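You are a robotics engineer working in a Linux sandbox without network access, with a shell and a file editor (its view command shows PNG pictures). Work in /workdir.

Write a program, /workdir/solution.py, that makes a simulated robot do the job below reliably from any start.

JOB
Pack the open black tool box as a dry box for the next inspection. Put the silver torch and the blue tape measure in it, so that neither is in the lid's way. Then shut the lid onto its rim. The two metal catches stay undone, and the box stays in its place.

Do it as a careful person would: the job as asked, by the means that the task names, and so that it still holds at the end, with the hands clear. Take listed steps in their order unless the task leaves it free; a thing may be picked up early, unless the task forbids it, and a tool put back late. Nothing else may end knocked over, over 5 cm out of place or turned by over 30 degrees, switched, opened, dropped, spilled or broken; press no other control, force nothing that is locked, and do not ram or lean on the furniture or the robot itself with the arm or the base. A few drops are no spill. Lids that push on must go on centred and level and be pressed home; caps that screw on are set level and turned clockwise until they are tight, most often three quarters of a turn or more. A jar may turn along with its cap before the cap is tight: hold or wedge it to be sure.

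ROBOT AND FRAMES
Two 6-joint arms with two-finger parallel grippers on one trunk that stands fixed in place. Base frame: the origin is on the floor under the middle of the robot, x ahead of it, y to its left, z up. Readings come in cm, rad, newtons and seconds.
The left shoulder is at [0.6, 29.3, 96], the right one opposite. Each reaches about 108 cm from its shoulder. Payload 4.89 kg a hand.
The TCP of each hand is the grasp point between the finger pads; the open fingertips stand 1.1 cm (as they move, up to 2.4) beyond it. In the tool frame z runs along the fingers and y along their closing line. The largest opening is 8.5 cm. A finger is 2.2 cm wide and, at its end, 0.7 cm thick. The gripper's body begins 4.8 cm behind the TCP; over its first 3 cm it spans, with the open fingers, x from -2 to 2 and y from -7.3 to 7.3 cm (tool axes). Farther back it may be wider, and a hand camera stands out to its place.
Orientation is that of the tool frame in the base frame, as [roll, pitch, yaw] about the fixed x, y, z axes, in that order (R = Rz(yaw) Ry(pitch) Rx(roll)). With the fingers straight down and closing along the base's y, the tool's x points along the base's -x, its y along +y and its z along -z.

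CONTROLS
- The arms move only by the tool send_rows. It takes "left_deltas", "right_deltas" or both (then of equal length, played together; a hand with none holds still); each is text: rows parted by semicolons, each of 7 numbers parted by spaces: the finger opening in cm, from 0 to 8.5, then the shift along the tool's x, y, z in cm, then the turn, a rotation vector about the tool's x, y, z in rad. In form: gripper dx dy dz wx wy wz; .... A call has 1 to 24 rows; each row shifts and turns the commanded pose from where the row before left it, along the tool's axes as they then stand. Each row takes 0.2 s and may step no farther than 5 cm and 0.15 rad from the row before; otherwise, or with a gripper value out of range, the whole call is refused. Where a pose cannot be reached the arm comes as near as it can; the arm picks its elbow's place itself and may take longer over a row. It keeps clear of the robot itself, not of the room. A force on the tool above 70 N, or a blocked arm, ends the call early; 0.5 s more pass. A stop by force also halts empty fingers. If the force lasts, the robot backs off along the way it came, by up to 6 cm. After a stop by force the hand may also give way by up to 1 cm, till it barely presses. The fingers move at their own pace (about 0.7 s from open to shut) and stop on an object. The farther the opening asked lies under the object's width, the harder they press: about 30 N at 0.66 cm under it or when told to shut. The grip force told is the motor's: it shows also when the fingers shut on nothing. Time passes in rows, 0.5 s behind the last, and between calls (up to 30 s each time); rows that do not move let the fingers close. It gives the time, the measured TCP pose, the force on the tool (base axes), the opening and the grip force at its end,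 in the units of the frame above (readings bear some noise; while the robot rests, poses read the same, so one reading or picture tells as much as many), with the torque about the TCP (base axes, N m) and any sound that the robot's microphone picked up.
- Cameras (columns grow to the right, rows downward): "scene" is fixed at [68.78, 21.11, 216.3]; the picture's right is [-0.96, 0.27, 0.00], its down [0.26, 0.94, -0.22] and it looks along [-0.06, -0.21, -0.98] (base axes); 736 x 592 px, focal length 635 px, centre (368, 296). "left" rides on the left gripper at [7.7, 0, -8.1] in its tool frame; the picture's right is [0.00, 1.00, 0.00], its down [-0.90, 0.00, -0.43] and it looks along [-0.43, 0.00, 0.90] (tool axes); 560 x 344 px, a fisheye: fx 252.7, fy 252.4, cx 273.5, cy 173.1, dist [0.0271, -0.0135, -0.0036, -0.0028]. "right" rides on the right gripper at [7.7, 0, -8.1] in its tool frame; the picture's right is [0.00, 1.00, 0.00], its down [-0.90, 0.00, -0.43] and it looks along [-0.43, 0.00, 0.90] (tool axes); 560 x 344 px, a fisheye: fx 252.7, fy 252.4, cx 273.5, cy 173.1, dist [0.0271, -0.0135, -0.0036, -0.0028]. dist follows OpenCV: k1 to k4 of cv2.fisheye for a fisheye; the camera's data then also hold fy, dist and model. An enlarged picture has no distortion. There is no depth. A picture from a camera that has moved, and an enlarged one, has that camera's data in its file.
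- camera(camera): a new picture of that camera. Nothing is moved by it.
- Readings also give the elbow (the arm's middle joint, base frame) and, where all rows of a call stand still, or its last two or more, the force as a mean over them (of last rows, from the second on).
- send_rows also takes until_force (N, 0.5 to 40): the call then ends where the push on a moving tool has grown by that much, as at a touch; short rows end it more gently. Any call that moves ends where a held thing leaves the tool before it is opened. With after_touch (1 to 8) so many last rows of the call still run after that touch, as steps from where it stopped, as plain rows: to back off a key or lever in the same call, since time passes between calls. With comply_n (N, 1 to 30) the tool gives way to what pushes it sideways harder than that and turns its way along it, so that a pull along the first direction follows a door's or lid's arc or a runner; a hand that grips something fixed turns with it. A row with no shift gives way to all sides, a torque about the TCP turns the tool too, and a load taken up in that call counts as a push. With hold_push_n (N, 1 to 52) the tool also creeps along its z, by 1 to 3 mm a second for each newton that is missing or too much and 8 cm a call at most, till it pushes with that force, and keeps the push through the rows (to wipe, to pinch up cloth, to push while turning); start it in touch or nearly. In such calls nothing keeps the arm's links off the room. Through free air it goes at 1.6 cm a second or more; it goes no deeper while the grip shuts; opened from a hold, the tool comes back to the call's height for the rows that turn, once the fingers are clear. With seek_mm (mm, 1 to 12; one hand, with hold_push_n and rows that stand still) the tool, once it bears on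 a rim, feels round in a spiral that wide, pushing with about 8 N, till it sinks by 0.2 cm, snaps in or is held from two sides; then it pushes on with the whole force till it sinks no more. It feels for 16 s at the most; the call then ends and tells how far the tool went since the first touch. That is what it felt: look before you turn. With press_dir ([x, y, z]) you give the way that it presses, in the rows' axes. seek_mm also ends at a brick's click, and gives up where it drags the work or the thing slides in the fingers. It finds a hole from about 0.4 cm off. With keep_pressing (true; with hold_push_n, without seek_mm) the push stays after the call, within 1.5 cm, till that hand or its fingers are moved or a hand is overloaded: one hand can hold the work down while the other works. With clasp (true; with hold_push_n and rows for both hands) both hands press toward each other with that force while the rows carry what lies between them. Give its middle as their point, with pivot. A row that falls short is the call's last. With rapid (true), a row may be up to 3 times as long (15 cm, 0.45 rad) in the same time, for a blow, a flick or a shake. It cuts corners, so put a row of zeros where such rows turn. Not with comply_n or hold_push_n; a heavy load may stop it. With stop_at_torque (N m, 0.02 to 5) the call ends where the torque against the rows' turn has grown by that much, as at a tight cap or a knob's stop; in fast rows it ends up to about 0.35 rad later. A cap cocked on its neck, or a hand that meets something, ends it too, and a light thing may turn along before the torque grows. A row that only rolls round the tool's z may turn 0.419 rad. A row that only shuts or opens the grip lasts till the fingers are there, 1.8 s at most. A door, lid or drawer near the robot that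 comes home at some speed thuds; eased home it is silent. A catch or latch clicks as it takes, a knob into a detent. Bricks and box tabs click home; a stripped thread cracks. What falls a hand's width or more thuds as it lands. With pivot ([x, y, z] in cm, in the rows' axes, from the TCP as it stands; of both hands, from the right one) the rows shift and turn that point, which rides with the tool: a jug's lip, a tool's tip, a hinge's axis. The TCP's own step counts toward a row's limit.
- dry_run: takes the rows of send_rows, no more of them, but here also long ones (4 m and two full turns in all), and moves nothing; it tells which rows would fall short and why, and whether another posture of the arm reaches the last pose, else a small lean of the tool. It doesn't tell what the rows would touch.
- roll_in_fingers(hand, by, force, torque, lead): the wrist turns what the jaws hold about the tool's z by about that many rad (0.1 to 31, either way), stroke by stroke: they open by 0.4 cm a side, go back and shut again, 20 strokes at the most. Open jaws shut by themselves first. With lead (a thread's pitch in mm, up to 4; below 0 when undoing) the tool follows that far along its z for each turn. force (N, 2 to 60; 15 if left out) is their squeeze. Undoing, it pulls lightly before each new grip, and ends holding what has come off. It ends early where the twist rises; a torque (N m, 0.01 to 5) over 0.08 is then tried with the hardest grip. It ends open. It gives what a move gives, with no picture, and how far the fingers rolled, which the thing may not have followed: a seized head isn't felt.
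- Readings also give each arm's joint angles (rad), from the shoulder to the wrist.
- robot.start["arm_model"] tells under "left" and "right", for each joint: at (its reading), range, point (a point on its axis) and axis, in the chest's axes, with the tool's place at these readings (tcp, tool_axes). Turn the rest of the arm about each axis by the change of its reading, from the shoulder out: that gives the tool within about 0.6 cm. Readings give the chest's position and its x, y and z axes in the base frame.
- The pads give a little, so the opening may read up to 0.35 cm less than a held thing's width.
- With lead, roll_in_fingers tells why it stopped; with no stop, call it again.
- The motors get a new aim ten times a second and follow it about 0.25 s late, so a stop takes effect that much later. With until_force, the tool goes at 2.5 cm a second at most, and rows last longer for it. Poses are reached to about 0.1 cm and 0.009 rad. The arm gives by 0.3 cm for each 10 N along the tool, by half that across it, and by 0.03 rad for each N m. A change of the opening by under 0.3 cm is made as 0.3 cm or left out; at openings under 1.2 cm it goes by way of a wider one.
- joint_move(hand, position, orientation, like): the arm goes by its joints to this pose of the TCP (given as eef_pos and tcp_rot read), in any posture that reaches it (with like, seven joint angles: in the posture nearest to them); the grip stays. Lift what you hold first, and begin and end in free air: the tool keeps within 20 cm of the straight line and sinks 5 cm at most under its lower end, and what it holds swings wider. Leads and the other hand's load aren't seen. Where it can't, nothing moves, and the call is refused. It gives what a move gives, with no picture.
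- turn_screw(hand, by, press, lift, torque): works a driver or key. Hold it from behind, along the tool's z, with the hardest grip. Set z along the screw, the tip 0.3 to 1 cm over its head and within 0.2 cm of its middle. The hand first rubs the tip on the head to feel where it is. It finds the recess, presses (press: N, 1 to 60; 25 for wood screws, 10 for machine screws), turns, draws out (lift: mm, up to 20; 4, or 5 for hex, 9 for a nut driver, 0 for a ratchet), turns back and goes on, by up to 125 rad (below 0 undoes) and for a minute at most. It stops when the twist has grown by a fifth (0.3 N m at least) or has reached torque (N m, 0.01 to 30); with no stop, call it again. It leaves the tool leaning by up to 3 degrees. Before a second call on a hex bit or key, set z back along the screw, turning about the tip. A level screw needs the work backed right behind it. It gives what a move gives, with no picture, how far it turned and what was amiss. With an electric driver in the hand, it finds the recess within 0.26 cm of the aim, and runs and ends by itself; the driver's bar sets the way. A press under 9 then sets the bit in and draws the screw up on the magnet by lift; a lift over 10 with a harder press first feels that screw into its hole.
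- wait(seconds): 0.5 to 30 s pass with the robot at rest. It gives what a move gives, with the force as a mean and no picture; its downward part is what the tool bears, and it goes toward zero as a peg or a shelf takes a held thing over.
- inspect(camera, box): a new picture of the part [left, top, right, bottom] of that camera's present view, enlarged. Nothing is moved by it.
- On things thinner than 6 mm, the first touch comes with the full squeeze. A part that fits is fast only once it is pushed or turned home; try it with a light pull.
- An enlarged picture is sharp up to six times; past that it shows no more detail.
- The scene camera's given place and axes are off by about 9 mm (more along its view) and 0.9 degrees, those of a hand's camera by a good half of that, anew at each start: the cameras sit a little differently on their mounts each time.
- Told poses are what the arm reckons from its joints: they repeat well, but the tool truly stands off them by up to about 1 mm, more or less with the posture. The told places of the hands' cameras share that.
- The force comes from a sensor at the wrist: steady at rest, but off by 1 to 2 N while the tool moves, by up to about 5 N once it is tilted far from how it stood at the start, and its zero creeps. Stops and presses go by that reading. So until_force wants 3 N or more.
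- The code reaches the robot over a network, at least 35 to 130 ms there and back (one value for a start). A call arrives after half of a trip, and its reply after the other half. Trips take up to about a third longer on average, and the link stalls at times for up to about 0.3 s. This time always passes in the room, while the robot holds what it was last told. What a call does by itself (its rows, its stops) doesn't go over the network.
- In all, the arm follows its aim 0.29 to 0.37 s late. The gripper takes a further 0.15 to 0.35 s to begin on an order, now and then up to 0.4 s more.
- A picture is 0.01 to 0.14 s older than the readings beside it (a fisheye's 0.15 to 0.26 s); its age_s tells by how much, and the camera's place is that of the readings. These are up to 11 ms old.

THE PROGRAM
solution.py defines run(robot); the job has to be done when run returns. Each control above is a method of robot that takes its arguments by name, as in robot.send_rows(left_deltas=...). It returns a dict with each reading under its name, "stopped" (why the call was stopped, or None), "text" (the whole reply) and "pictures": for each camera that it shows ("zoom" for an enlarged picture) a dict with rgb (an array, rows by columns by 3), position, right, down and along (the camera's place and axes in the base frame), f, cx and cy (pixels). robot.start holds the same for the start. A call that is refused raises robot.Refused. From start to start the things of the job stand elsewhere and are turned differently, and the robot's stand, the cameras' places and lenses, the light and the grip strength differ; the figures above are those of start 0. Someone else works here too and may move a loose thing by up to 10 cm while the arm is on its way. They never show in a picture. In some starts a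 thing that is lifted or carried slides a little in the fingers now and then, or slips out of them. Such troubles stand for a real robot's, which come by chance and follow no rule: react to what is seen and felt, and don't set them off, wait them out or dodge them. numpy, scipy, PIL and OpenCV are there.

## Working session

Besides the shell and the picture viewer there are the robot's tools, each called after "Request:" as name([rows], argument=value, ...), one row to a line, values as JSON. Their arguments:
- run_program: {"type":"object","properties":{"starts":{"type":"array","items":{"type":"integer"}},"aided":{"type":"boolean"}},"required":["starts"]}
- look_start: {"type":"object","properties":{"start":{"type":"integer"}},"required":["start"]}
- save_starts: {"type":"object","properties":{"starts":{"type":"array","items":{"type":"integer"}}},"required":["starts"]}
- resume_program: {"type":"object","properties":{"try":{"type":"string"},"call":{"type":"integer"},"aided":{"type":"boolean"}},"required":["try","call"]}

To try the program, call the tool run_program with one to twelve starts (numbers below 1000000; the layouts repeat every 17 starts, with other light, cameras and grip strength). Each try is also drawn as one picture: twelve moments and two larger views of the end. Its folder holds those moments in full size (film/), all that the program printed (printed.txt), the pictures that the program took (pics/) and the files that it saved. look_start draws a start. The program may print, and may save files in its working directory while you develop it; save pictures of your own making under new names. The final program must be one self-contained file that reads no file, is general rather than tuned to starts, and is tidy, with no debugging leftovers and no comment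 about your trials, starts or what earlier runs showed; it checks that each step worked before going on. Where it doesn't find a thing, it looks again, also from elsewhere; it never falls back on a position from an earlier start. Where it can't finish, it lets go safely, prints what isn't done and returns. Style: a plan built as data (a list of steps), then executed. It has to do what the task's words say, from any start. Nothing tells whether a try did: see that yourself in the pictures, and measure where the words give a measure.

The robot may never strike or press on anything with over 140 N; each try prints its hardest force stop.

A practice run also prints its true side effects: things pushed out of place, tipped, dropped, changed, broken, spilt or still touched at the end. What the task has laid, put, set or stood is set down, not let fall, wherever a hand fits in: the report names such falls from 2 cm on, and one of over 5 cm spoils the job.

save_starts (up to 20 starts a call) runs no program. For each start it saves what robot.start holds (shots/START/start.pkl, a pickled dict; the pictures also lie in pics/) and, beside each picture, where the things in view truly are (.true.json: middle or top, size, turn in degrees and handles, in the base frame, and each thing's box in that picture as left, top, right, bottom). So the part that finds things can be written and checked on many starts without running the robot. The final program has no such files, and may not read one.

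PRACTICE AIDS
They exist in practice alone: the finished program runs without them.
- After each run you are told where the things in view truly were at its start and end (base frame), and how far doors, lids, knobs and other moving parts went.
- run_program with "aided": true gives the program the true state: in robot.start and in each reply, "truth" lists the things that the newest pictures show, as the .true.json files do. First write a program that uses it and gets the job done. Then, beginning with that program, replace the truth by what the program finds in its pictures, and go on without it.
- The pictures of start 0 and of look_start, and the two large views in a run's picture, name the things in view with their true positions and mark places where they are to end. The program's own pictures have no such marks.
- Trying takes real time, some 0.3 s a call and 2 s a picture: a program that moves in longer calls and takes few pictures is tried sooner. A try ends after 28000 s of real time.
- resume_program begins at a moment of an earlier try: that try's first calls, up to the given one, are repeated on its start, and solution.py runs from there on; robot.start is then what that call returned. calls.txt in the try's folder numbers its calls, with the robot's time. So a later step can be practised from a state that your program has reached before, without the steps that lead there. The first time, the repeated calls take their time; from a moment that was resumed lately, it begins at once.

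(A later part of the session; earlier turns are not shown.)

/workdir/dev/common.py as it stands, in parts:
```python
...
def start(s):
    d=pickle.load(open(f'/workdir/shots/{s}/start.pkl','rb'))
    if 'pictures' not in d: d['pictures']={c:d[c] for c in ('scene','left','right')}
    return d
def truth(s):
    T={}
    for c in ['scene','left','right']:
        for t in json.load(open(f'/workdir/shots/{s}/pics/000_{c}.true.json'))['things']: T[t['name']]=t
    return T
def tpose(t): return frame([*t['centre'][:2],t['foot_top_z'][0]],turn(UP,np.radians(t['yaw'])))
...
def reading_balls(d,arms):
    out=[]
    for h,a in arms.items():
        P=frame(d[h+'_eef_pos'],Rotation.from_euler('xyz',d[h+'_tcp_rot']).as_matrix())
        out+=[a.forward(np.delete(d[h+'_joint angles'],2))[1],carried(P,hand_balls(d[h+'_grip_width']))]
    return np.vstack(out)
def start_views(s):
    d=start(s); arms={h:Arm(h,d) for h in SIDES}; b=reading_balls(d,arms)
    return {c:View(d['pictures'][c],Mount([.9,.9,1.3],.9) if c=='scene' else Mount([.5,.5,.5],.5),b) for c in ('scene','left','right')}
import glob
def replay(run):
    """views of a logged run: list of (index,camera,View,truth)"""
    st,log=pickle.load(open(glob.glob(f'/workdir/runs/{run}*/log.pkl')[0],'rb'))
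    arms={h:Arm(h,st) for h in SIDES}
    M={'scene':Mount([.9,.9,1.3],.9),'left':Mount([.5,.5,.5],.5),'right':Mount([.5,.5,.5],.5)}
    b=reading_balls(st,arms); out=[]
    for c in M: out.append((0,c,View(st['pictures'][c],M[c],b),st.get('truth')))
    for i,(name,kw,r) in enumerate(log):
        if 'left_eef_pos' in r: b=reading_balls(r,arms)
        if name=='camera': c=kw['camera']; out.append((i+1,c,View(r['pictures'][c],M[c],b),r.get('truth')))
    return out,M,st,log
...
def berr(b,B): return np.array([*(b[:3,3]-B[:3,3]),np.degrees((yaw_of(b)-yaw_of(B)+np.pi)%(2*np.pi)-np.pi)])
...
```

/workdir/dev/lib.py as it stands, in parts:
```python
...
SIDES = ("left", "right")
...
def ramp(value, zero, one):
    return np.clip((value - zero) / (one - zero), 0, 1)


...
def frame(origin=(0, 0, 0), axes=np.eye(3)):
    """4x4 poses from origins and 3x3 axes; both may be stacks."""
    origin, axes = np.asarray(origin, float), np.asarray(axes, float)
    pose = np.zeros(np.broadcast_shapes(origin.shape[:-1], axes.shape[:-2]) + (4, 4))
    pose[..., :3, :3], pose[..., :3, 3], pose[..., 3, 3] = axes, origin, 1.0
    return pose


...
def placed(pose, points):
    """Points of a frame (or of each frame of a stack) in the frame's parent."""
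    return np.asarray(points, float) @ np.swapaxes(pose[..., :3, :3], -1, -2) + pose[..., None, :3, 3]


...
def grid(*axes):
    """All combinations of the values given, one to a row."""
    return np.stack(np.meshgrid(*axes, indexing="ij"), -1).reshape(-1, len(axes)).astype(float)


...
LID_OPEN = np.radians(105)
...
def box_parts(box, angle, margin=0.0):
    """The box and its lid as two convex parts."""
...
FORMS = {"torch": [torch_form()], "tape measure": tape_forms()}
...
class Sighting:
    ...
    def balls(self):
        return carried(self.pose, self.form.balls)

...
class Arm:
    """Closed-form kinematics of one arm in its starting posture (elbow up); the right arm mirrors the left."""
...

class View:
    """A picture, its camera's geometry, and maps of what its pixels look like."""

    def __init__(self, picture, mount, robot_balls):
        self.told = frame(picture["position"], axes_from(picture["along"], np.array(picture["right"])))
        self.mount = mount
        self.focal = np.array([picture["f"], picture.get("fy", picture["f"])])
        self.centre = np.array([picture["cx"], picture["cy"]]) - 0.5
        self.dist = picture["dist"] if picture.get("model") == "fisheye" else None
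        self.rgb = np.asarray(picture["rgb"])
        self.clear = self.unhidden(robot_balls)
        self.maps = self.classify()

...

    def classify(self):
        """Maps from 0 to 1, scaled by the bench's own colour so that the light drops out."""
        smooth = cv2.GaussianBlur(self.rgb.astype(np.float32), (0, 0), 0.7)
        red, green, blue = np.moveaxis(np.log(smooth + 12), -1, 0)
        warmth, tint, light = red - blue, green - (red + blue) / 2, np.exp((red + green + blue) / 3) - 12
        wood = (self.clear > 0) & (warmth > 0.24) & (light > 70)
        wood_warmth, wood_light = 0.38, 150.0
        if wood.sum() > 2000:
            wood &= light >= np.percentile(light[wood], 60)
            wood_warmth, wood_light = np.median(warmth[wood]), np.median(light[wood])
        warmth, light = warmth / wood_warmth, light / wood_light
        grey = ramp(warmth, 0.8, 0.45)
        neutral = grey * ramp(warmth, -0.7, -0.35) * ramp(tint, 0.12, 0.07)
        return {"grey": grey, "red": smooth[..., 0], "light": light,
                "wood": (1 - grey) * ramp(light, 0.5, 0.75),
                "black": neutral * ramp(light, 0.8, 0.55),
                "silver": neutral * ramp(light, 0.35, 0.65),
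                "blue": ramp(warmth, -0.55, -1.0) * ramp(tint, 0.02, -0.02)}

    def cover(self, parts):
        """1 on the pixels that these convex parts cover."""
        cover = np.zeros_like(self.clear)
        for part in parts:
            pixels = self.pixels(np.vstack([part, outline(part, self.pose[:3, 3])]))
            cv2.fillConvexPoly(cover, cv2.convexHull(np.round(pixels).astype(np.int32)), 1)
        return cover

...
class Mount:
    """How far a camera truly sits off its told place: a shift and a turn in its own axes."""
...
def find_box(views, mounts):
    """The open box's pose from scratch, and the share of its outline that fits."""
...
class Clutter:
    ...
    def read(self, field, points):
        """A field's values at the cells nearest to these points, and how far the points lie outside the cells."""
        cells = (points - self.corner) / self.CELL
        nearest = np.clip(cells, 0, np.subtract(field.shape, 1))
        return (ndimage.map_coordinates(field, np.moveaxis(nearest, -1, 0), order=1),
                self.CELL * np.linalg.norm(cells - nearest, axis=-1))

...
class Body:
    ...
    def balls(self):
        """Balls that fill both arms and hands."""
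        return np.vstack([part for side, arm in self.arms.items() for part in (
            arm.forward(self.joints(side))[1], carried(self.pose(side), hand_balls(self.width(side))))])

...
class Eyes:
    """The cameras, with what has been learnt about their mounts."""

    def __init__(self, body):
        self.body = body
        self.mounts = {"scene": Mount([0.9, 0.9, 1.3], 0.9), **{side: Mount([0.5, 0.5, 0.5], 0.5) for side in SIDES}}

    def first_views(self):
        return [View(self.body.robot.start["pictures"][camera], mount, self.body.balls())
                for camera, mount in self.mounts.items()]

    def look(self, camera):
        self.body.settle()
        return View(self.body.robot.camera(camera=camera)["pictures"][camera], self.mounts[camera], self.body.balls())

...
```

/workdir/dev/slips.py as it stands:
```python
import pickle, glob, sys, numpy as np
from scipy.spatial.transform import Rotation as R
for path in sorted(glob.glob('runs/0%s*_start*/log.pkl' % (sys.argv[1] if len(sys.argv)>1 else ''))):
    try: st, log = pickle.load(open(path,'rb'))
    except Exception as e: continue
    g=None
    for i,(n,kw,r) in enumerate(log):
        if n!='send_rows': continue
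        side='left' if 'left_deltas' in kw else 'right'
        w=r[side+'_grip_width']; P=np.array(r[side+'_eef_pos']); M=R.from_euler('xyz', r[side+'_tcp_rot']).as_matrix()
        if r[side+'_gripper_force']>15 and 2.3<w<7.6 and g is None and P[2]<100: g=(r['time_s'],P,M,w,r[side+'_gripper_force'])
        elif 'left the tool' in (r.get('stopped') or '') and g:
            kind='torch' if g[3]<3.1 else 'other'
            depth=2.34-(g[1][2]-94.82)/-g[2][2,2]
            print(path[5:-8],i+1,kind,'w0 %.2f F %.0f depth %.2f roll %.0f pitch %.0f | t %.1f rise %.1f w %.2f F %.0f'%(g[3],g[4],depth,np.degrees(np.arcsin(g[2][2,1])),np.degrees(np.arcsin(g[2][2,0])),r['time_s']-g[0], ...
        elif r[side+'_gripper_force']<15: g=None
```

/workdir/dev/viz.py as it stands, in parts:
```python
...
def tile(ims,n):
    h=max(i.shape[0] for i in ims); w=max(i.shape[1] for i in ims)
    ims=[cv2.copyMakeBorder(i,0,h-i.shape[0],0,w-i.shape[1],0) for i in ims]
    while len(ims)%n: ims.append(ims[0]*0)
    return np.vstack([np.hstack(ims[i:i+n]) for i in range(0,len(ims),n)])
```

View /workdir/view/a.png

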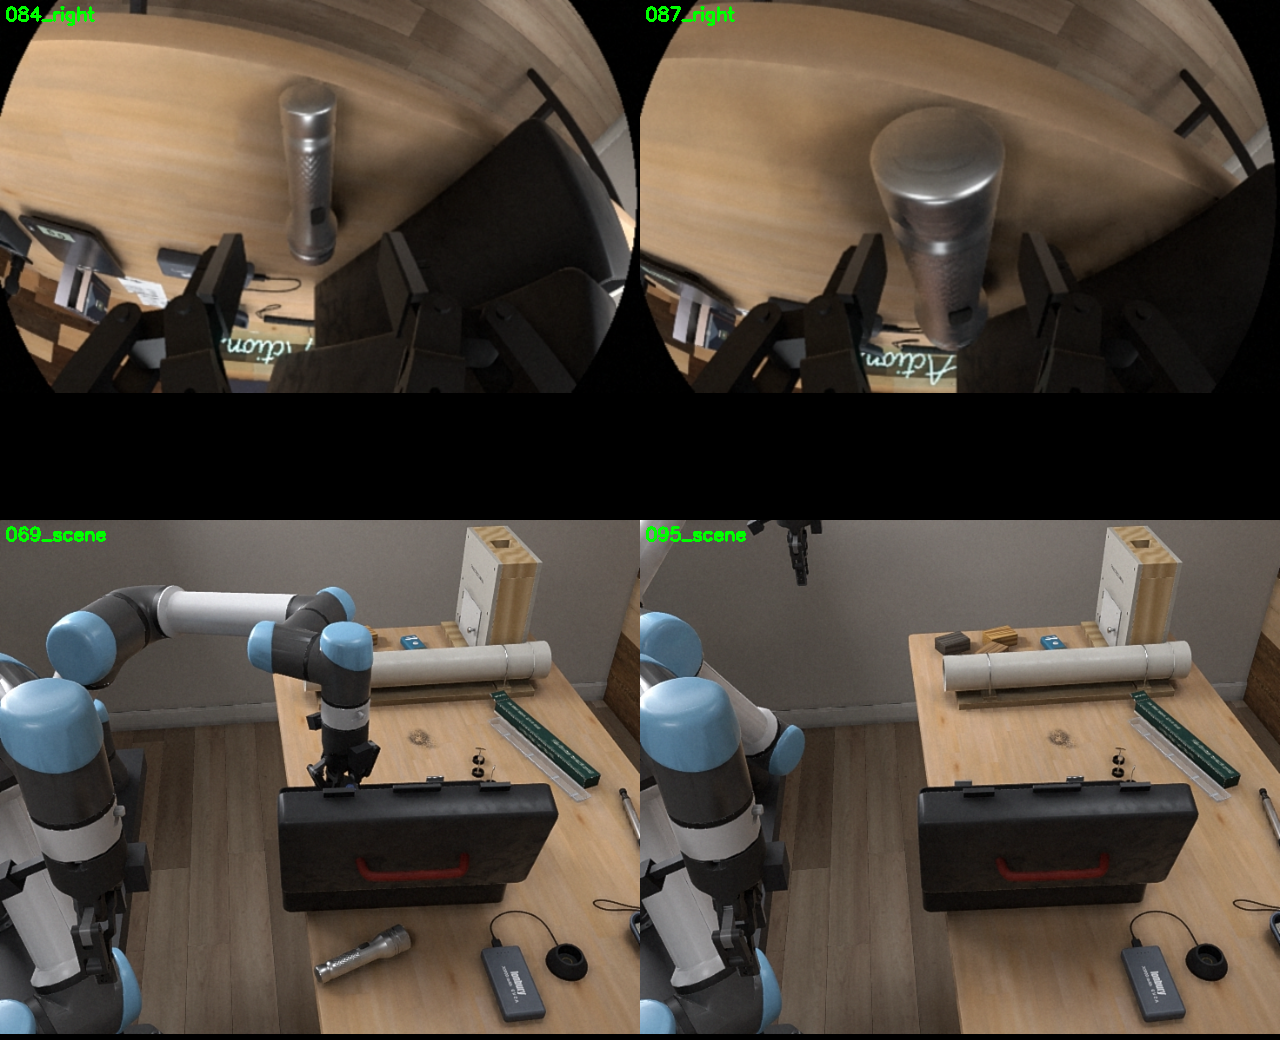

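```bash
cd /workdir; python dev/slips.py; cat dev/t38.py dev/t39.py; cat src/30_arm.py | sed -n 1,110p
```

```text
013_start35 49 torch w0 2.96 F 29 depth 1.59 roll -0 pitch -0 | t 2.3 rise 10.4 w 0.00 F 21 False
013_start35 91 other w0 3.20 F 29 depth 0.01 roll -0 pitch 15 | t 3.4 rise 16.4 w 0.00 F 16 True
017_start45 53 other w0 3.20 F 38 depth -0.22 roll 0 pitch -15 | t 2.1 rise 9.0 w 0.00 F 28 False
017_start45 100 torch w0 2.95 F 38 depth 1.38 roll -0 pitch 0 | t 3.2 rise 16.2 w 0.00 F 27 False
017_start46 49 torch w0 2.94 F 32 depth 1.42 roll 0 pitch 0 | t 1.5 rise 5.4 w 0.00 F 23 False
017_start46 71 torch w0 2.94 F 32 depth 1.36 roll 0 pitch 0 | t 6.2 rise 17.8 w 0.00 F 19 False
017_start49 68 torch w0 2.96 F 37 depth 0.36 roll 10 pitch -30 | t 1.6 rise 5.1 w 0.00 F 28 False
019_start9 48 other w0 3.21 F 27 depth -0.04 roll -0 pitch -0 | t 2.3 rise 10.3 w 0.00 F 22 False
019_start9 93 torch w0 2.97 F 27 depth 0.73 roll -10 pitch 29 | t 1.6 rise 5.6 w 0.00 F 22 False
019_start9 145 torch w0 2.91 F 27 depth 0.76 roll -10 pitch 29 | t 20.9 rise 17.9 w 0.00 F 17 False
020_start49 48 other w0 3.20 F 37 depth -0.25 roll 0 pitch 0 | t 2.2 rise 9.6 w 0.00 F 30 False
020_start9 75 torch w0 2.91 F 27 depth 0.73 roll 10 pitch -30 | t 1.3 rise 4.5 w 0.00 F 22 False
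020_start9 98 torch w0 2.97 F 27 depth 0.69 roll 10 pitch -30 | t 9.2 rise 25.8 w 0.00 F 22 True
028_start26 78 torch w0 2.96 F 37 depth 1.36 roll -0 pitch 0 | t 5.5 rise 18.6 w 0.00 F 29 True
029_start36 58 torch w0 2.93 F 24 depth 0.64 roll 25 pitch -0 | t 7.2 rise 19.4 w 0.00 F 20 True
039_start219 48 other w0 3.21 F 44 depth -0.28 roll 0 pitch -0 | t 3.6 rise 16.3 w 0.00 F 32 True
039_start219 90 torch w0 2.91 F 44 depth 0.64 roll 10 pitch -15 | t 1.7 rise 6.2 w 0.00 F 32 False
039_start219 111 torch w0 2.91 F 44 depth 0.62 roll 10 pitch -15 | t 1.7 rise 6.5 w 0.00 F 31 False
from common import *
V=start_views(313); B=true_box(313)
for c,v in V.items():
    s=cv2.GaussianBlur(v.rgb.astype(np.float32),(0,0),.7); r,g,b=np.moveaxis(np.log(s+12),-1,0); w,t,l=r-b,g-(r+b)/2,np.exp((r+g+b)/3)-12
    wood=(v.clear>0)&(w>.24)&(l>70); wood&=l>=np.percentile(l[wood],60)
    m=(cv2.erode(v.cover(box_parts(B,LID_OPEN))*v.clear,np.ones((15,15)))>0)
    print(c,'wood',wood.sum(),np.median(w[wood]).round(2),np.median(t[wood]).round(2),'box warmth',np.percentile(w[m],[10,50,90]).round(2),'tint',np.median(t[m]).round(2),'black',v.maps['black'][m].mean().round(2))
b,s=find_box(list(V.values()),[v.mount for v in V.values()]); print(berr(b,B),s)
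v=V['scene']; cv2.imwrite('/workdir/view/a.png',cv2.resize(np.hstack([255*v.maps[k] for k in ('grey','black','silver','blue')]),None,fx=.5,fy=.5,interpolation=cv2.INTER_AREA))
from common import *
import os
rows={'scene':[],'hand':[]}
for n in sorted(int(x) for x in os.listdir('/workdir/shots') if x.isdigit()):
    V=start_views(n); T=truth(n); B=tpose(T['tool box'])@frame([0,.41,0])
    for c,v in V.items():
        s=cv2.GaussianBlur(v.rgb.astype(np.float32),(0,0),.7); r,g,b=np.moveaxis(np.log(s+12),-1,0); w,t,l=r-b,g-(r+b)/2,np.exp((r+g+b)/3)-12
        m=(cv2.erode(v.cover(box_parts(B,LID_OPEN))*v.clear,np.ones((15,15)))>0)
        bench=(v.cover([grid([60,85],[-55,45],[92.9,93])])*v.clear*(1-v.cover(box_parts(B,LID_OPEN,1)))>0)&(l>70)
        if m.sum()<200 or bench.sum()<200: continue
        dark=(l>15)&(l<80)
        rows['scene' if c=='scene' else 'hand'].append([n,np.median(w[m]),np.median(t[m]),np.median(w[bench]),np.median(t[bench]),np.median(l[m]),*np.percentile(w[dark],[10,20,30])])
for k,r in rows.items():
    r=np.array(r); print(k,len(r))
    for j,nm in enumerate(['box w','box t','bench w','bench t','box l'],1): print('  ',nm,np.percentile(r[:,j],[0,5,50,95,100]))
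    print('   bench-box',np.percentile(r[:,3]-r[:,1],[0,5,50,95,100]))
    for j in (6,7,8): print('   box - est',np.percentile(r[:,1]-r[:,j],[0,5,50,95,100]),'bench - est',np.percentile(r[:,3]-r[:,j],[0,5,50,95,100]))
    print('   coolest',r[np.argsort(r[:,1])[:4]][:,[0,1,3]].tolist().__repr__()[:0],r[np.argsort(r[:,1])[:4]][:,[0,1,3]].round(2).tolist(),'warmest',r[np.argsort(-r[:,1])[:3]][:,[0,1,3]].round(2).tolist())
# ---------------------------------------------------------------- the robot's body

FINGER_BALLS = 26
HAND_BALLS = 52
HAND_HULL = np.array([[0, 0, -1, 5.0], [0, 0, -7, 7.5], [8, 0, -10, 2.5], [0, 0, -15, 4.5]])
CAMERA_IN_TOOL = frame([7.7, 0, -8.1], axes_from(np.array([-0.43, 0, 0.9]), np.array([0.0, 1, 0])))


def fingertip(opening):
    """How far the fingertips stand beyond the TCP."""
    return np.sqrt(5.7 ** 2 - (np.asarray(opening) / 2 - 0.6) ** 2) - 3.3


def hand_balls(opening):
    """Balls (x, y, z, radius) that fill the gripper, in the tool frame: fingers first, then the rest."""
    half, tip = np.asarray(opening, float) / 2, fingertip(opening)
    finger = [(x, half + 0.35, tip - 0.35, 0.35) for x in (-0.8, 0, 0.8)]
    finger += [(x, half + 0.65, tip - back, 0.65) for x in (-0.5, 0.5) for back in (1.3, 2.3, 3.3)]
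    finger += [(x, half + y, tip - back, 1.0) for x in (-0.7, 0.7) for y, back in ((1.0, 4.5), (2.3, 5.1))]
    knee_y, knee_z = np.interp(half, [0, 2.5, 4.25], [5.6, 6.4, 6.3]), -6.5 - 0.6 * half
    links = [(0, (half + 2.4) * (1 - k) + knee_y * k, (tip - 5.1) * (1 - k) + knee_z * k, 0.95) for k in (0.35, 0.7, 1)]
    links += [(x, 0.6 * (half + 0.7) + 0.52, 0.6 * (tip - 4.4) - 3.2, 0.9) for x in (-1.1, 1.1)]
    links += [(0, 1.0, -6.8, 2.0), (0, 2.4, -8.8, 2.1), (0, 4.8, -8.5, 1.2)]
    links += [(-4.2, 0.8, z, 1.7) for z in (-9.8, -11.5)]
    trunk = [(8.1, 0, -10.3, 2.3), (5.3, 0, -12, 1.3)] + [(0, 0, z, 4.1) for z in (-12.3, -15, -18, -21)]
    balls = [(x, s * y, z, r) for part in (finger, links) for s in (-1, 1) for x, y, z, r in part] + trunk
    return np.stack([np.stack(np.broadcast_arrays(half, *ball)[1:], -1) for ball in balls], -2)


class Arm:
    """Closed-form kinematics of one arm in its starting posture (elbow up); the right arm mirrors the left."""

    def __init__(self, side, start):
        model = start["arm_model"][side]
        point, axis = np.array(model["point"]), np.array(model["axis"])
        across = np.eye(3) - np.outer(axis[1], axis[1])
        self.side = side
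        self.mirror = np.array([1.0, 1.0 if side == "left" else -1.0, 1.0])
        self.base = (point[0] + start["chest position"]) * self.mirror
        self.upper = np.linalg.norm(across @ (point[3] - point[1]))
        self.fore = np.linalg.norm(across @ (point[4] - point[3]))
        self.offset = abs((point[5] - point[0]) @ axis[1])
        link = (point[6] - point[5]) @ axis[5]
        self.link = abs(link)
        self.hand = np.linalg.norm(model["tcp"] - point[5] - link * axis[5])
        self.limits = np.delete(model["range"], 2, 0) + [0.1, -0.1]
        self.limits[2, 0] = 0.3               # the elbow never quite straight
        self.limits[4] = 0.3, 2.52            # the wrist neither singular nor folded onto itself

    def forward(self, joints):
        """The tool's poses and the balls that fill the arm's links."""
        q = np.moveaxis(np.asarray(joints, float)[..., None], -2, 0)
        out = np.concatenate([np.cos(q[0]), -np.sin(q[0]), 0 * q[0]], -1)
        side = np.cross(UP, out)

        def pitched(angle):
            return out * np.sin(angle) + UP * np.cos(angle)

        elbow = self.base + self.upper * pitched(q[1])
        wrist = elbow + self.fore * pitched(q[1] + q[2])
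        link = pitched(q[1] + q[2] - q[3] + np.pi / 2)
        bend = wrist - self.offset * side
        centre = bend + self.link * link
        z = pitched(q[1] + q[2] - q[3] + np.pi) * np.sin(q[4]) - side * np.cos(q[4])
        x = np.cross(z, link) * np.sin(q[5]) - link * np.cos(q[5])
        balls = [(self.base + k * (elbow - self.base) - 13.8 * side, 6.3) for k in (0.4, 0.6, 0.8, 1)]
        balls += [(elbow - k * side, 6.3) for k in (0, 7)]
        balls += [(elbow + k * (wrist - elbow) - 0.7 * side, 4.4) for k in np.linspace(0.2, 0.9, 8)]
        balls += [(wrist - k * side, 4.8) for k in (-1.5, 2, 6)]
        balls += [(bend + k * link, 4.6) for k in (-2, 1.5, 5.5)]
        balls += [(centre + k * z, 4.6) for k in (-2, 1)]
        balls = np.stack([np.concatenate([at * self.mirror, 0 * q[0] + r], -1) for at, r in balls], -2)
        return frame((centre + self.hand * z) * self.mirror, axes_from(z * self.mirror, x * self.mirror)), balls

    def self_gap(self, poses, links):
        """How far hand and wrist keep from the rest of this arm, beyond the berth that the robot insists on."""
        def gap(a, b):
            a, b = a[..., None, :], b[..., None, :, :]
            return (np.linalg.norm(a[..., :3] - b[..., :3], axis=-1) - a[..., 3] - b[..., 3]).min((-1, -2))

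        hand, shoulder = carried(poses, HAND_HULL), np.array([[*self.base * self.mirror, 8.5]])
        distal = np.concatenate([links[..., 15::2, :], hand], -2)
        to_upper_arm = np.minimum(gap(distal, links[..., :6, :]), gap(distal, shoulder))
        return np.minimum(to_upper_arm - 3.3, gap(hand, links[..., 6:12, :]) - 2)

    def inverse(self, poses):
        """Joint angles for tool poses; NaN where they are out of reach."""
        z, x = poses[..., :3, 2] * self.mirror, poses[..., :3, 0] * self.mirror
        centre = poses[..., :3, 3] * self.mirror - self.hand * z - self.base
        with np.errstate(invalid="ignore"):
            radius = np.hypot(centre[..., 0], centre[..., 1])
            q0 = -np.arctan2(centre[..., 1], centre[..., 0]) - np.arcsin(self.offset / radius)
            out = np.stack([np.cos(q0), -np.sin(q0), 0 * q0], -1)
            side = np.cross(UP, out)
            q4 = np.arccos(-dot(z, side))
            link = unit(np.cross(z, side))
            wrist = centre - self.link * link
            far, high = dot(wrist, out), wrist[..., 2]
            q2 = np.arccos((far ** 2 + high ** 2 - self.upper ** 2 - self.fore ** 2) / (2 * self.upper * self.fore))
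        q1 = np.arctan2(far, high) - np.arctan2(self.fore * np.sin(q2), self.upper + self.fore * np.cos(q2))
        q3 = q1 + q2 + np.pi / 2 - np.arctan2(dot(link, out), link[..., 2])
        q3 = (q3 + np.pi / 2) % (2 * np.pi) - np.pi / 2
        q5 = np.arctan2(dot(x, np.cross(z, link)), -dot(x, link))
        return np.stack([q0, q1, q2, q3, q4, q5], -1)

    def slack(self, joints):
        """How far the joints are from their limits; negative where a posture is not allowed."""
        return np.nan_to_num(np.minimum(joints - self.limits[:, 0], self.limits[:, 1] - joints).min(-1), nan=-1)
```

```bash
cd /workdir; cat dev/t33.py dev/t34.py dev/t37.py; cat src/10_geometry.py; nproc
```

```text
from common import *
cases=pickle.load(open('/workdir/dev/cases.pkl','rb')); part=int(sys.argv[1]); only=None
if len(sys.argv)>2: only=set(pickle.load(open(sys.argv[2],'rb')))
def load(L):
    box,th,ra,cl,arms=pickle.load(open(f'/workdir/dev/room{L}.pkl','rb'))
    r=Room(); r.box=box; r.arms=ra; r.clutter=cl; r.things={n:Sighting(FORMS[n][0],p) for n,p in th.items()}; return r,arms
if __name__=='__main__':
    out={}
    for i,(L,name,p) in enumerate(cases):
        if i%2!=part or (only is not None and i not in only): continue
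        r,arms=load(L); r=r.after(name,p); t=time.time(); m=plan_move(r,arms,name)
        out[i]=(None if m is None else (m.pick.cost,m.drop.cost,bool(r.in_box(m.drop.rest[:3,3]))), time.time()-t)
    pickle.dump(out,open(f'/workdir/dev/res{part}.pkl','wb'))
from common import *
cases=pickle.load(open('/workdir/dev/cases.pkl','rb'))
res={**pickle.load(open('/workdir/dev/res0.pkl','rb')),**pickle.load(open('/workdir/dev/res1.pkl','rb'))}
print(len(res),'none',sum(v[0] is None for v in res.values()),'pick>2',sum(v[0] is not None and v[0][0]>2 for v in res.values()),'max time %.0f'%max(v[1] for v in res.values()))
for L in range(17):
    for name in FORMS:
        v=[res[i][0] for i,c in enumerate(cases) if c[0]==L and c[1]==name and i in res]
        bad=sum(x is None for x in v); hard=sum(x is not None and x[0]>2 for x in v)
        if bad or hard: print(L,name,len(v),'none',bad,'hard',hard)
if len(sys.argv)>1: pickle.dump([i for i,v in res.items() if v[0] is None or v[0][0]>1.5],open(sys.argv[1],'wb'))
from common import *
from t33 import load, cases
def depth(p):
    ax=(p.held@p.hold.frame)[:3,3]; return fingertip(p.hold.width)-ax[2]
def ang(p):
    return '%3.0f/%3.0f'%tuple(np.degrees(np.arcsin(p.way[0][2,:2])))
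for L in range(17):
    r,arms=load(L); o=pick_ups(r,arms,'torch'); d=[p for p in o if depth(p)>1.0]
    print(L,'best %.2f depth %.2f %s'%(o[0].cost,depth(o[0]),ang(o[0])),'| deep', 'none' if not d else '%.2f depth %.2f %s hold x %.0f'%(d[0].cost,depth(d[0]),ang(d[0]),d[0].hold.frame[0,3]))
n=s=nd=0
for i,(L,name,p) in enumerate(cases):
    if name!='torch' or i%2: continue
    r,arms=load(L); r=r.after(name,p); o=pick_ups(r,arms,name); n+=1
    if o and depth(o[0])<=1.0:
        s+=1; d=[p for p in o if depth(p)>1.0 and abs(p.hold.frame[0,3]+3)<2]; nd+=not d
print('displaced',n,'shallow chosen',s,'no deep barrel grip',nd)
# ---------------------------------------------------------------- geometry

UP = np.array([0.0, 0.0, 1.0])


def unit(v):
    v = np.asarray(v, float)
    return v / (np.linalg.norm(v, axis=-1, keepdims=True) + 1e-12)


def dot(a, b):
    return np.sum(a * b, axis=-1)


def ramp(value, zero, one):
    return np.clip((value - zero) / (one - zero), 0, 1)


def either_way(*degrees):
    """Zero and these angles to both sides, in rad."""
    return np.radians([0, *degrees, *np.negative(degrees)])


def turn(axis, angle):
    """Rotation matrices about an axis (or axes) by an angle (or angles)."""
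    return Rotation.from_rotvec(unit(axis) * np.asarray(angle, float)[..., None]).as_matrix()


def frame(origin=(0, 0, 0), axes=np.eye(3)):
    """4x4 poses from origins and 3x3 axes; both may be stacks."""
    origin, axes = np.asarray(origin, float), np.asarray(axes, float)
    pose = np.zeros(np.broadcast_shapes(origin.shape[:-1], axes.shape[:-2]) + (4, 4))
    pose[..., :3, :3], pose[..., :3, 3], pose[..., 3, 3] = axes, origin, 1.0
    return pose


def standing(x, y, z, yaw):
    """The pose of something that stands level."""
    return frame(np.stack(np.broadcast_arrays(x, y, z), -1), turn(UP, yaw))


def yaw_of(pose):
    return np.arctan2(pose[1, 0], pose[0, 0])


def axes_from(z, x):
    """Right-handed axes with the given z, and with x as near as can be to the given x."""
    z = unit(z)
    x = unit(x - z * dot(x, z)[..., None])
    return np.stack([x, np.cross(z, x), np.broadcast_to(z, x.shape)], -1)


def placed(pose, points):
    """Points of a frame (or of each frame of a stack) in the frame's parent."""
    return np.asarray(points, float) @ np.swapaxes(pose[..., :3, :3], -1, -2) + pose[..., None, :3, 3]


def carried(pose, balls):
    """The same for balls, given as x, y, z and radius."""
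    centres = placed(pose, balls[..., :3])
    return np.concatenate([centres, np.broadcast_to(balls[..., 3:], centres.shape[:-1] + (1,))], -1)


def local(pose, points):
    return (points - pose[:3, 3]) @ pose[:3, :3]


def shifted(pose, by):
    return frame(pose[..., :3, 3] + by, pose[..., :3, :3])


def between(a, b, step=1.0, angle=0.05):
    """Evenly spaced poses on the straight way from a to b, both included."""
    spin = Rotation.from_matrix(a[:3, :3].T @ b[:3, :3]).as_rotvec()
    way = b[:3, 3] - a[:3, 3]
    count = int(np.ceil(max(np.linalg.norm(way) / step, np.linalg.norm(spin) / angle, 1)))
    part = np.linspace(0, 1, count + 1)[:, None]
    return frame(a[:3, 3] + part * way, a[:3, :3] @ Rotation.from_rotvec(part * spin).as_matrix())


def grid(*axes):
    """All combinations of the values given, one to a row."""
    return np.stack(np.meshgrid(*axes, indexing="ij"), -1).reshape(-1, len(axes)).astype(float)


def block_distance(points, low, high):
    """Signed distance from points to an axis-parallel block."""
    out = np.maximum(np.subtract(low, points), np.subtract(points, high))
    return np.linalg.norm(np.maximum(out, 0), axis=-1) + np.minimum(out.max(-1), 0)


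2
```

```bash
cd /workdir/dev; python t39.py; python - <<'E'
import cv2,glob
from viz import tile
ims=[]
for s in (400,313,402,408,411,415):
    im=cv2.imread(f'/workdir/shots/{s}/pics/000_scene.png'); im=cv2.resize(im,(420,338)); cv2.putText(im,str(s),(5,20),0,0.6,(0,255,0),2); ims.append(im)
cv2.imwrite('/workdir/view/a.png',tile(ims,3))
E
ls /workdir/shots | tr '\n' ' '
```

```text
scene 54
   box w [-0.23 -0.14 -0.04  0.01  0.21]
   box t [-0.02 -0.02 -0.01  0.01  0.02]
   bench w [0.2  0.29 0.38 0.43 0.45]
   bench t [0.   0.01 0.02 0.03 0.05]
   box l [27.07 43.93 53.05 66.19 79.65]
   bench-box [0.24 0.41 0.43 0.44 0.44]
   box - est [-0.    0.    0.01  0.02  0.2 ] bench - est [0.41 0.42 0.44 0.46 0.46]
   box - est [-0.01 -0.01  0.    0.01  0.16] bench - est [0.4  0.4  0.43 0.44 0.44]
   box - est [-0.03 -0.03 -0.01 -0.    0.09] bench - est [0.32 0.38 0.41 0.43 0.43]
   coolest  [[313.0, -0.23, 0.2], [409.0, -0.16, 0.26], [412.0, -0.15, 0.28], [414.0, -0.13, 0.3]] warmest [[400.0, 0.21, 0.44], [27.0, 0.02, 0.42], [4.0, 0.01, 0.45]]
hand 106
   box w [-0.15 -0.11 -0.04  0.04  0.09]
   box t [-0.03 -0.02 -0.01  0.    0.01]
   bench w [0.25 0.3  0.38 0.44 0.49]
   bench t [0.   0.01 0.02 0.04 0.06]
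   box l [28.1  38.91 52.62 71.68 81.56]
   bench-box [0.3  0.36 0.43 0.44 0.46]
   box - est [-0.01 -0.    0.    0.04  0.1 ] bench - est [0.31 0.41 0.43 0.45 0.46]
   box - est [-0.03 -0.02 -0.01  0.02  0.08] bench - est [0.3  0.39 0.42 0.43 0.44]
   box - est [-0.06 -0.04 -0.03  0.01  0.06] bench - est [0.29 0.37 0.4  0.41 0.42]
   coolest  [[402.0, -0.15, 0.3], [6.0, -0.14, 0.3], [15.0, -0.14, 0.27], [2.0, -0.12, 0.33]] warmest [[24.0, 0.09, 0.41], [313.0, 0.08, 0.41], [407.0, 0.07, 0.48]]
0 1 10 11 12 13 14 15 16 17 18 19 2 20 21 22 23 24 25 26 27 28 29 3 30 31 313 32 33 4 400 401 402 403 404 405 406 407 408 409 410 411 412 413 414 415 416 417 418 5 6 7 8 9 
```

View /workdir/view/a.png

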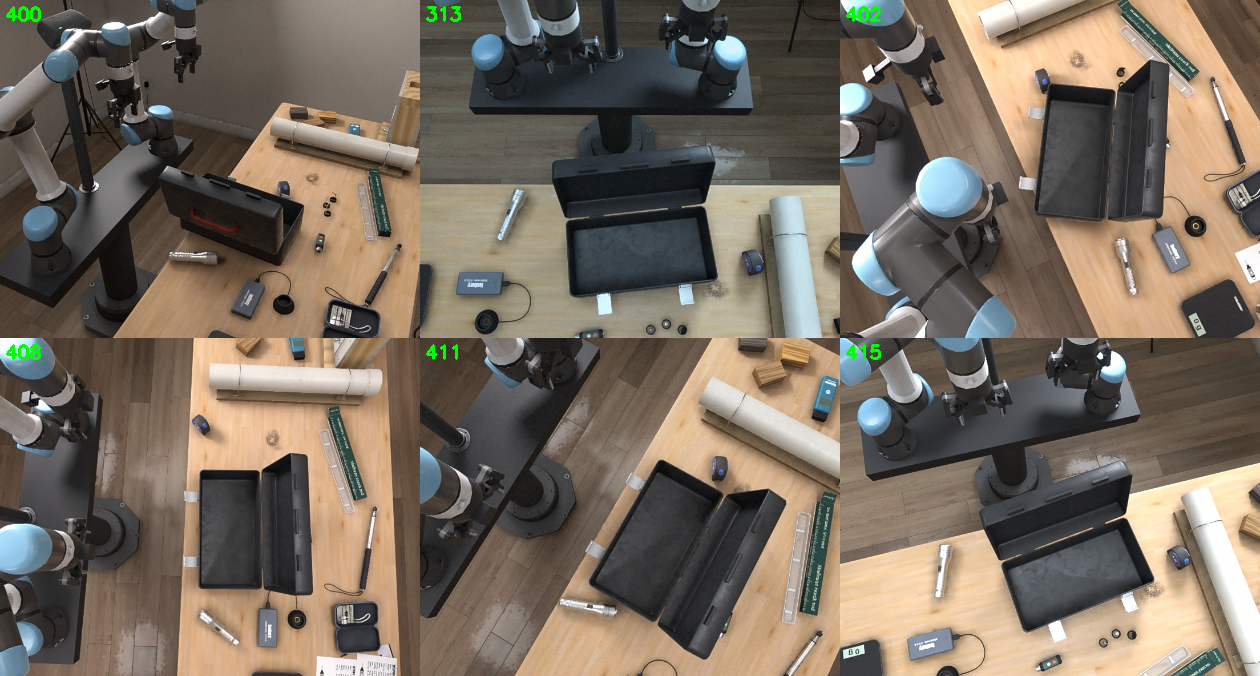

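```bash
cd /workdir; cp -r src dev/src_v4; cd dev; cat > t40.py <<'E'
from common import *
import os
rows={'scene':[],'hand':[]}
for n in sorted(int(x) for x in os.listdir('/workdir/shots') if x.isdigit()):
    V=start_views(n); T=truth(n); B=tpose(T['tool box'])@frame([0,.41,0])
    for c,v in V.items():
        s=cv2.GaussianBlur(v.rgb.astype(np.float32),(0,0),.7); r,g,b=np.moveaxis(np.log(s+12),-1,0); w,t,l=r-b,g-(r+b)/2,np.exp((r+g+b)/3)-12
        m=(cv2.erode(v.cover(box_parts(B,LID_OPEN))*v.clear,np.ones((15,15)))>0)
        bench=(v.cover([grid([60,85],[-55,45],[92.9,93])])*v.clear*(1-v.cover(box_parts(B,LID_OPEN,1)))>0)&(l>70)
        if m.sum()<200 or bench.sum()<200: continue
        dark=(l>15)&(l<80); cool=dark&(w<np.percentile(w[dark],25))
        cw,ct=np.median(w[cool]),np.median(t[cool])
        wood=(v.clear>0)&(w-cw>.29)&(l>70); wood&=l>=np.percentile(l[wood],60)
        tape=(v.cover([placed(tpose(T['tape measure']),p) for p,_ in FORMS['tape measure'][0].parts])*v.clear>0)&(w-cw<-.25)
        rows['scene' if c=='scene' else 'hand'].append([n,cw,ct,np.median(w[wood])-cw,np.median(t[wood])-ct,np.median(t[wood]),np.median(t[m])-ct,np.median(l[wood]),*([np.median(t[tape]),np.median(t[tape])-ct] if tape.sum()>5 else [np.nan]*2)])
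for k,r in rows.items():
    r=np.array(r); print(k,len(r))
    for j,nm in enumerate(['cast w','cast t','wood w - cast','wood t - cast','wood t','box t - cast','wood light','tape t','tape t - cast'],1): print('  %-14s'%nm,np.array2string(np.nanpercentile(r[:,j],[0,5,50,95,100]),precision=3))
E
python t40.py
```

```text
scene 54
  cast w         [-0.238 -0.152 -0.052  0.005  0.012]
  cast t         [-0.023 -0.022 -0.011  0.003  0.021]
  wood w - cast  [0.399 0.407 0.434 0.449 0.456]
  wood t - cast  [0.026 0.027 0.03  0.033 0.036]
  wood t         [0.004 0.007 0.019 0.033 0.048]
  box t - cast   [-0.001 -0.     0.002  0.003  0.004]
  wood light     [139.558 153.757 168.777 190.354 207.291]
  tape t         [-0.121 -0.113 -0.097 -0.076 -0.069]
  tape t - cast  [-0.105 -0.1   -0.085 -0.076 -0.072]
hand 106
  cast w         [-0.145 -0.11  -0.043  0.029  0.069]
  cast t         [-0.03  -0.024 -0.01   0.002  0.012]
  wood w - cast  [0.352 0.39  0.421 0.441 0.448]
  wood t - cast  [0.028 0.03  0.032 0.036 0.042]
  wood t         [0.004 0.01  0.022 0.035 0.044]
  box t - cast   [-0.006 -0.003  0.     0.001  0.003]
  wood light     [120.339 144.569 166.837 191.418 215.126]
  tape t         [-0.122 -0.116 -0.101 -0.079 -0.068]
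  tape t - cast  [-0.102 -0.1   -0.092 -0.066 -0.063]
```

```bash
cd /workdir; python - <<'E'
import re
p='src/60_view.py'; s=open(p).read()
s=s.replace('''class View:
    """A picture, its camera's geometry, and maps of what its pixels look like."""

    def __init__(self, picture, mount, robot_balls):''','''def shades(rgb):
    """For each pixel its warmth (red against blue), its tint (green against both), its light and its red."""
    smooth = cv2.GaussianBlur(np.asarray(rgb, np.float32), (0, 0), 0.7)
    red, green, blue = np.moveaxis(np.log(smooth + 12), -1, 0)
    return red - blue, green - (red + blue) / 2, np.exp((red + green + blue) / 3) - 12, smooth[..., 0]


def colour_cast(rgb):
    """The warmth and tint that a camera lends to black things, which are the coolest of the dark in a wide view."""
    warmth, tint, light, _ = shades(rgb)
    dark = (light > 15) & (light < 80)
    black = dark & (warmth <= np.percentile(warmth[dark], 25))
    return np.median(warmth[black]), np.median(tint[black])


class View:
    """A picture, its camera's geometry, and maps of what its pixels look like."""

    def __init__(self, picture, mount, cast, robot_balls):''')
s=s.replace("self.maps = self.classify()","self.maps = self.classify(*cast)")
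a=s.index("    def classify(self):"); b=s.index("    def cover(self, parts):")
s=s[:a]+'''    def classify(self, black_warmth, black_tint):
        """Maps from 0 to 1, on a scale from black to the bench's own colour, so that light and camera drop out."""
        warmth, tint, light, red = shades(self.rgb)
        warmth, tint = warmth - black_warmth, tint - black_tint
        wood = (self.clear > 0) & (warmth > 0.29) & (light > 70)
        wood_warmth, wood_light = 0.43, 150.0
        if wood.sum() > 2000:
            wood &= light >= np.percentile(light[wood], 60)
            wood_warmth, wood_light = np.median(warmth[wood]), np.median(light[wood])
        warmth, light = warmth / wood_warmth, light / wood_light
        grey = ramp(warmth, 0.82, 0.51)
        neutral = grey * ramp(warmth, -0.5, -0.2) * ramp(tint, 0.13, 0.08)
        return {"grey": grey, "red": red, "light": light,
                "wood": (1 - grey) * ramp(light, 0.5, 0.75),
                "black": neutral * ramp(light, 0.8, 0.55),
                "silver": neutral * ramp(light, 0.35, 0.65),
                "blue": ramp(warmth, -0.37, -0.77) * ramp(tint, 0.03, -0.01)}

'''+s[b:]
open(p,'w').write(s)
p='src/75_eyes.py'; s=open(p).read()
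s=s.replace('''    """The cameras, with what has been learnt about their mounts."""''','''    """The cameras, with what has been learnt about their mounts and colours."""''')
s=s.replace('''for side in SIDES}}

    def first_views(self):
        return [View(self.body.robot.start["pictures"][camera], mount, self.body.balls())
                for camera, mount in self.mounts.items()]
''','''for side in SIDES}}
        self.casts = {camera: colour_cast(body.robot.start["pictures"][camera]["rgb"]) for camera in self.mounts}

    def view(self, camera, reply):
        return View(reply["pictures"][camera], self.mounts[camera], self.casts[camera], self.body.balls())

    def first_views(self):
        return [self.view(camera, self.body.robot.start) for camera in self.mounts]
''')
s=s.replace('''        return View(self.body.robot.camera(camera=camera)["pictures"][camera], self.mounts[camera], self.body.balls())''','''        return self.view(camera, self.body.robot.camera(camera=camera))''')
open(p,'w').write(s)
p='dev/common.py'; s=open(p).read()
s=s.replace("else Mount([.5,.5,.5],.5),b) for c in","else Mount([.5,.5,.5],.5),colour_cast(d['pictures'][c]['rgb']),b) for c in")
s=s.replace("b=reading_balls(st,arms); out=[]","b=reading_balls(st,arms); out=[]; C={c:colour_cast(st['pictures'][c]['rgb']) for c in M}")
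s=s.replace("M[c],b)","M[c],C[c],b)")
open(p,'w').write(s)
E
cp dev/lib.py dev/lib_v4.py; dev/build.sh; cd dev; python t38.py; cat > t41.py <<'E'
# box finding from the start views alone, with and without further casts
from common import *
import os
part=int(sys.argv[1]); g=np.random.default_rng(part)
def recast(rgb,w,t,k): return np.clip(np.asarray(rgb,float)*k*np.exp([w/2-t/3,2*t/3,-w/2-t/3]),0,255).astype(np.uint8)
for n in sorted(int(x) for x in os.listdir('/workdir/shots') if x.isdigit())[part::2]:
    T=truth(n); B=tpose(T['tool box'])@frame([0,.41,0]); line=[]
    for harsh in (0,1):
        d=start(n); arms={h:Arm(h,d) for h in SIDES}; b=reading_balls(d,arms); V=[]
        for c in ('scene','left','right'):
            p=dict(d['pictures'][c])
            if harsh: p['rgb']=recast(p['rgb'],g.choice([-.25,.25]),g.choice([-.04,.04]),g.choice([.75,1.1]))
            V.append(View(p,Mount([.9,.9,1.3],.9) if c=='scene' else Mount([.5,.5,.5],.5),colour_cast(p['rgb']),b))
        box,s=find_box(V,[v.mount for v in V]); e=berr(box,B); line.append((np.linalg.norm(e[:3]),abs(e[3]),s))
    print(n,np.array(line).ravel(),'BAD' if max(l[0] for l in line)>3 or min(l[2] for l in line)<.6 else '',flush=True)
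E
(python t41.py 0 > /tmp/a0 & python t41.py 1 > /tmp/a1; wait); cat /tmp/a0 /tmp/a1 | sort -n | paste - - 
```

```text
scene wood 5871 0.25 0.06 box warmth [-0.25 -0.23 -0.19] tint 0.02 black 0.98
left wood 29109 0.36 0.02 box warmth [-0.08 -0.03  0.16] tint -0.02 black 0.92
right wood 33416 0.41 0.03 box warmth [-0.03  0.08  0.27] tint -0.01 black 0.86
[-0.33  0.02  0.08  0.53] 0.9207317073170732
0 [0.63 0.16 0.97 0.63 0.16 0.97] 	1 [0.48 0.35 0.93 0.47 0.36 0.94] 
2 [0.16 0.02 0.87 0.23 0.04 0.88] 	3 [0.7  0.31 0.98 0.7  0.33 0.97] 
4 [0.56 0.11 0.96 0.55 0.14 0.95] 	5 [0.42 0.69 0.98 0.43 0.69 0.98] 
6 [0.38 0.06 0.95 0.39 0.04 0.94] 	7 [0.24 0.67 0.93 0.24 0.66 0.92] 
8 [1.04 0.5  0.9  1.04 0.48 0.86] 	9 [0.42 0.42 0.76 0.44 0.42 0.74] 
10 [0.65 0.09 0.84 0.65 0.09 0.85] 	11 [0.53 0.64 0.9  0.54 0.64 0.92] 
12 [0.47 0.44 0.92 0.49 0.46 0.94] 	13 [0.43 0.1  0.98 0.41 0.11 0.95] 
14 [0.91 0.24 0.96 0.92 0.35 0.92] 	15 [0.32 0.57 0.99 0.32 0.57 0.99] 
16 [0.3  0.28 0.91 0.36 0.29 0.91] 	17 [0.56 0.02 0.99 0.55 0.04 0.99] 
18 [0.73 0.1  0.8  0.72 0.08 0.8 ] 	19 [0.25 0.2  0.98 0.25 0.22 0.95] 
20 [0.14 0.15 0.96 0.13 0.17 0.92] 	21 [0.34 0.61 0.99 0.34 0.62 0.99] 
22 [0.51 0.78 0.89 0.5  0.79 0.89] 	23 [0.23 0.21 0.96 0.24 0.2  0.96] 
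24 [0.25 0.47 0.93 0.26 0.47 0.93] 	25 [0.58 0.34 0.93 0.6  0.36 0.92] 
26 [0.53 0.13 0.68 0.24 0.23 0.68] 	27 [0.31 0.35 0.76 0.27 0.35 0.77] 
28 [0.61 0.63 0.91 0.62 0.64 0.92] 	29 [0.23 0.33 0.98 0.23 0.32 0.98] 
30 [0.67 0.38 0.95 0.71 0.39 0.93] 	31 [0.88 0.17 0.97 0.85 0.17 0.93] 
32 [0.72 0.89 0.9  0.71 0.88 0.88] 	33 [0.49 0.   0.96 0.48 0.   0.96] 
313 [0.34 0.53 0.92 0.34 0.54 0.92] 	400 [0.41 0.34 0.73 0.37 0.34 0.74] 
401 [0.35 0.44 0.83 0.29 0.35 0.76] 	402 [0.53 0.81 0.86 0.56 0.83 0.86] 
403 [0.9  0.26 0.94 0.93 0.25 0.93] 	404 [0.85 0.55 0.96 0.84 0.56 0.93] 
405 [0.74 0.14 0.92 0.73 0.15 0.88] 	406 [0.17 0.67 0.93 0.19 0.67 0.92] 
407 [0.35 0.31 0.82 0.45 0.28 0.84] 	408 [0.48 0.68 0.99 0.49 0.67 0.99] 
409 [0.22 0.21 0.85 0.2  0.2  0.82] 	410 [0.74 0.45 0.97 0.73 0.43 0.97] 
411 [0.37 0.14 0.99 0.33 0.17 0.98] 	412 [0.53 0.34 0.98 0.53 0.33 0.98] 
413 [0.21 0.83 0.97 0.23 0.81 0.98] 	414 [0.74 0.17 0.91 0.74 0.2  0.88] 
415 [0.62 0.03 0.91 0.59 0.1  0.84] 	416 [0.38 0.15 0.93 0.38 0.14 0.93] 
417 [0.67 0.76 0.8  0.67 0.76 0.8 ] 	418 [0.77 0.31 0.8  0.76 0.31 0.76] [ WARN:0@1.516] global loadsave.cpp:1063 imwrite_ Unsupported depth image for selected encoder is fallbacked to CV_8U.
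```

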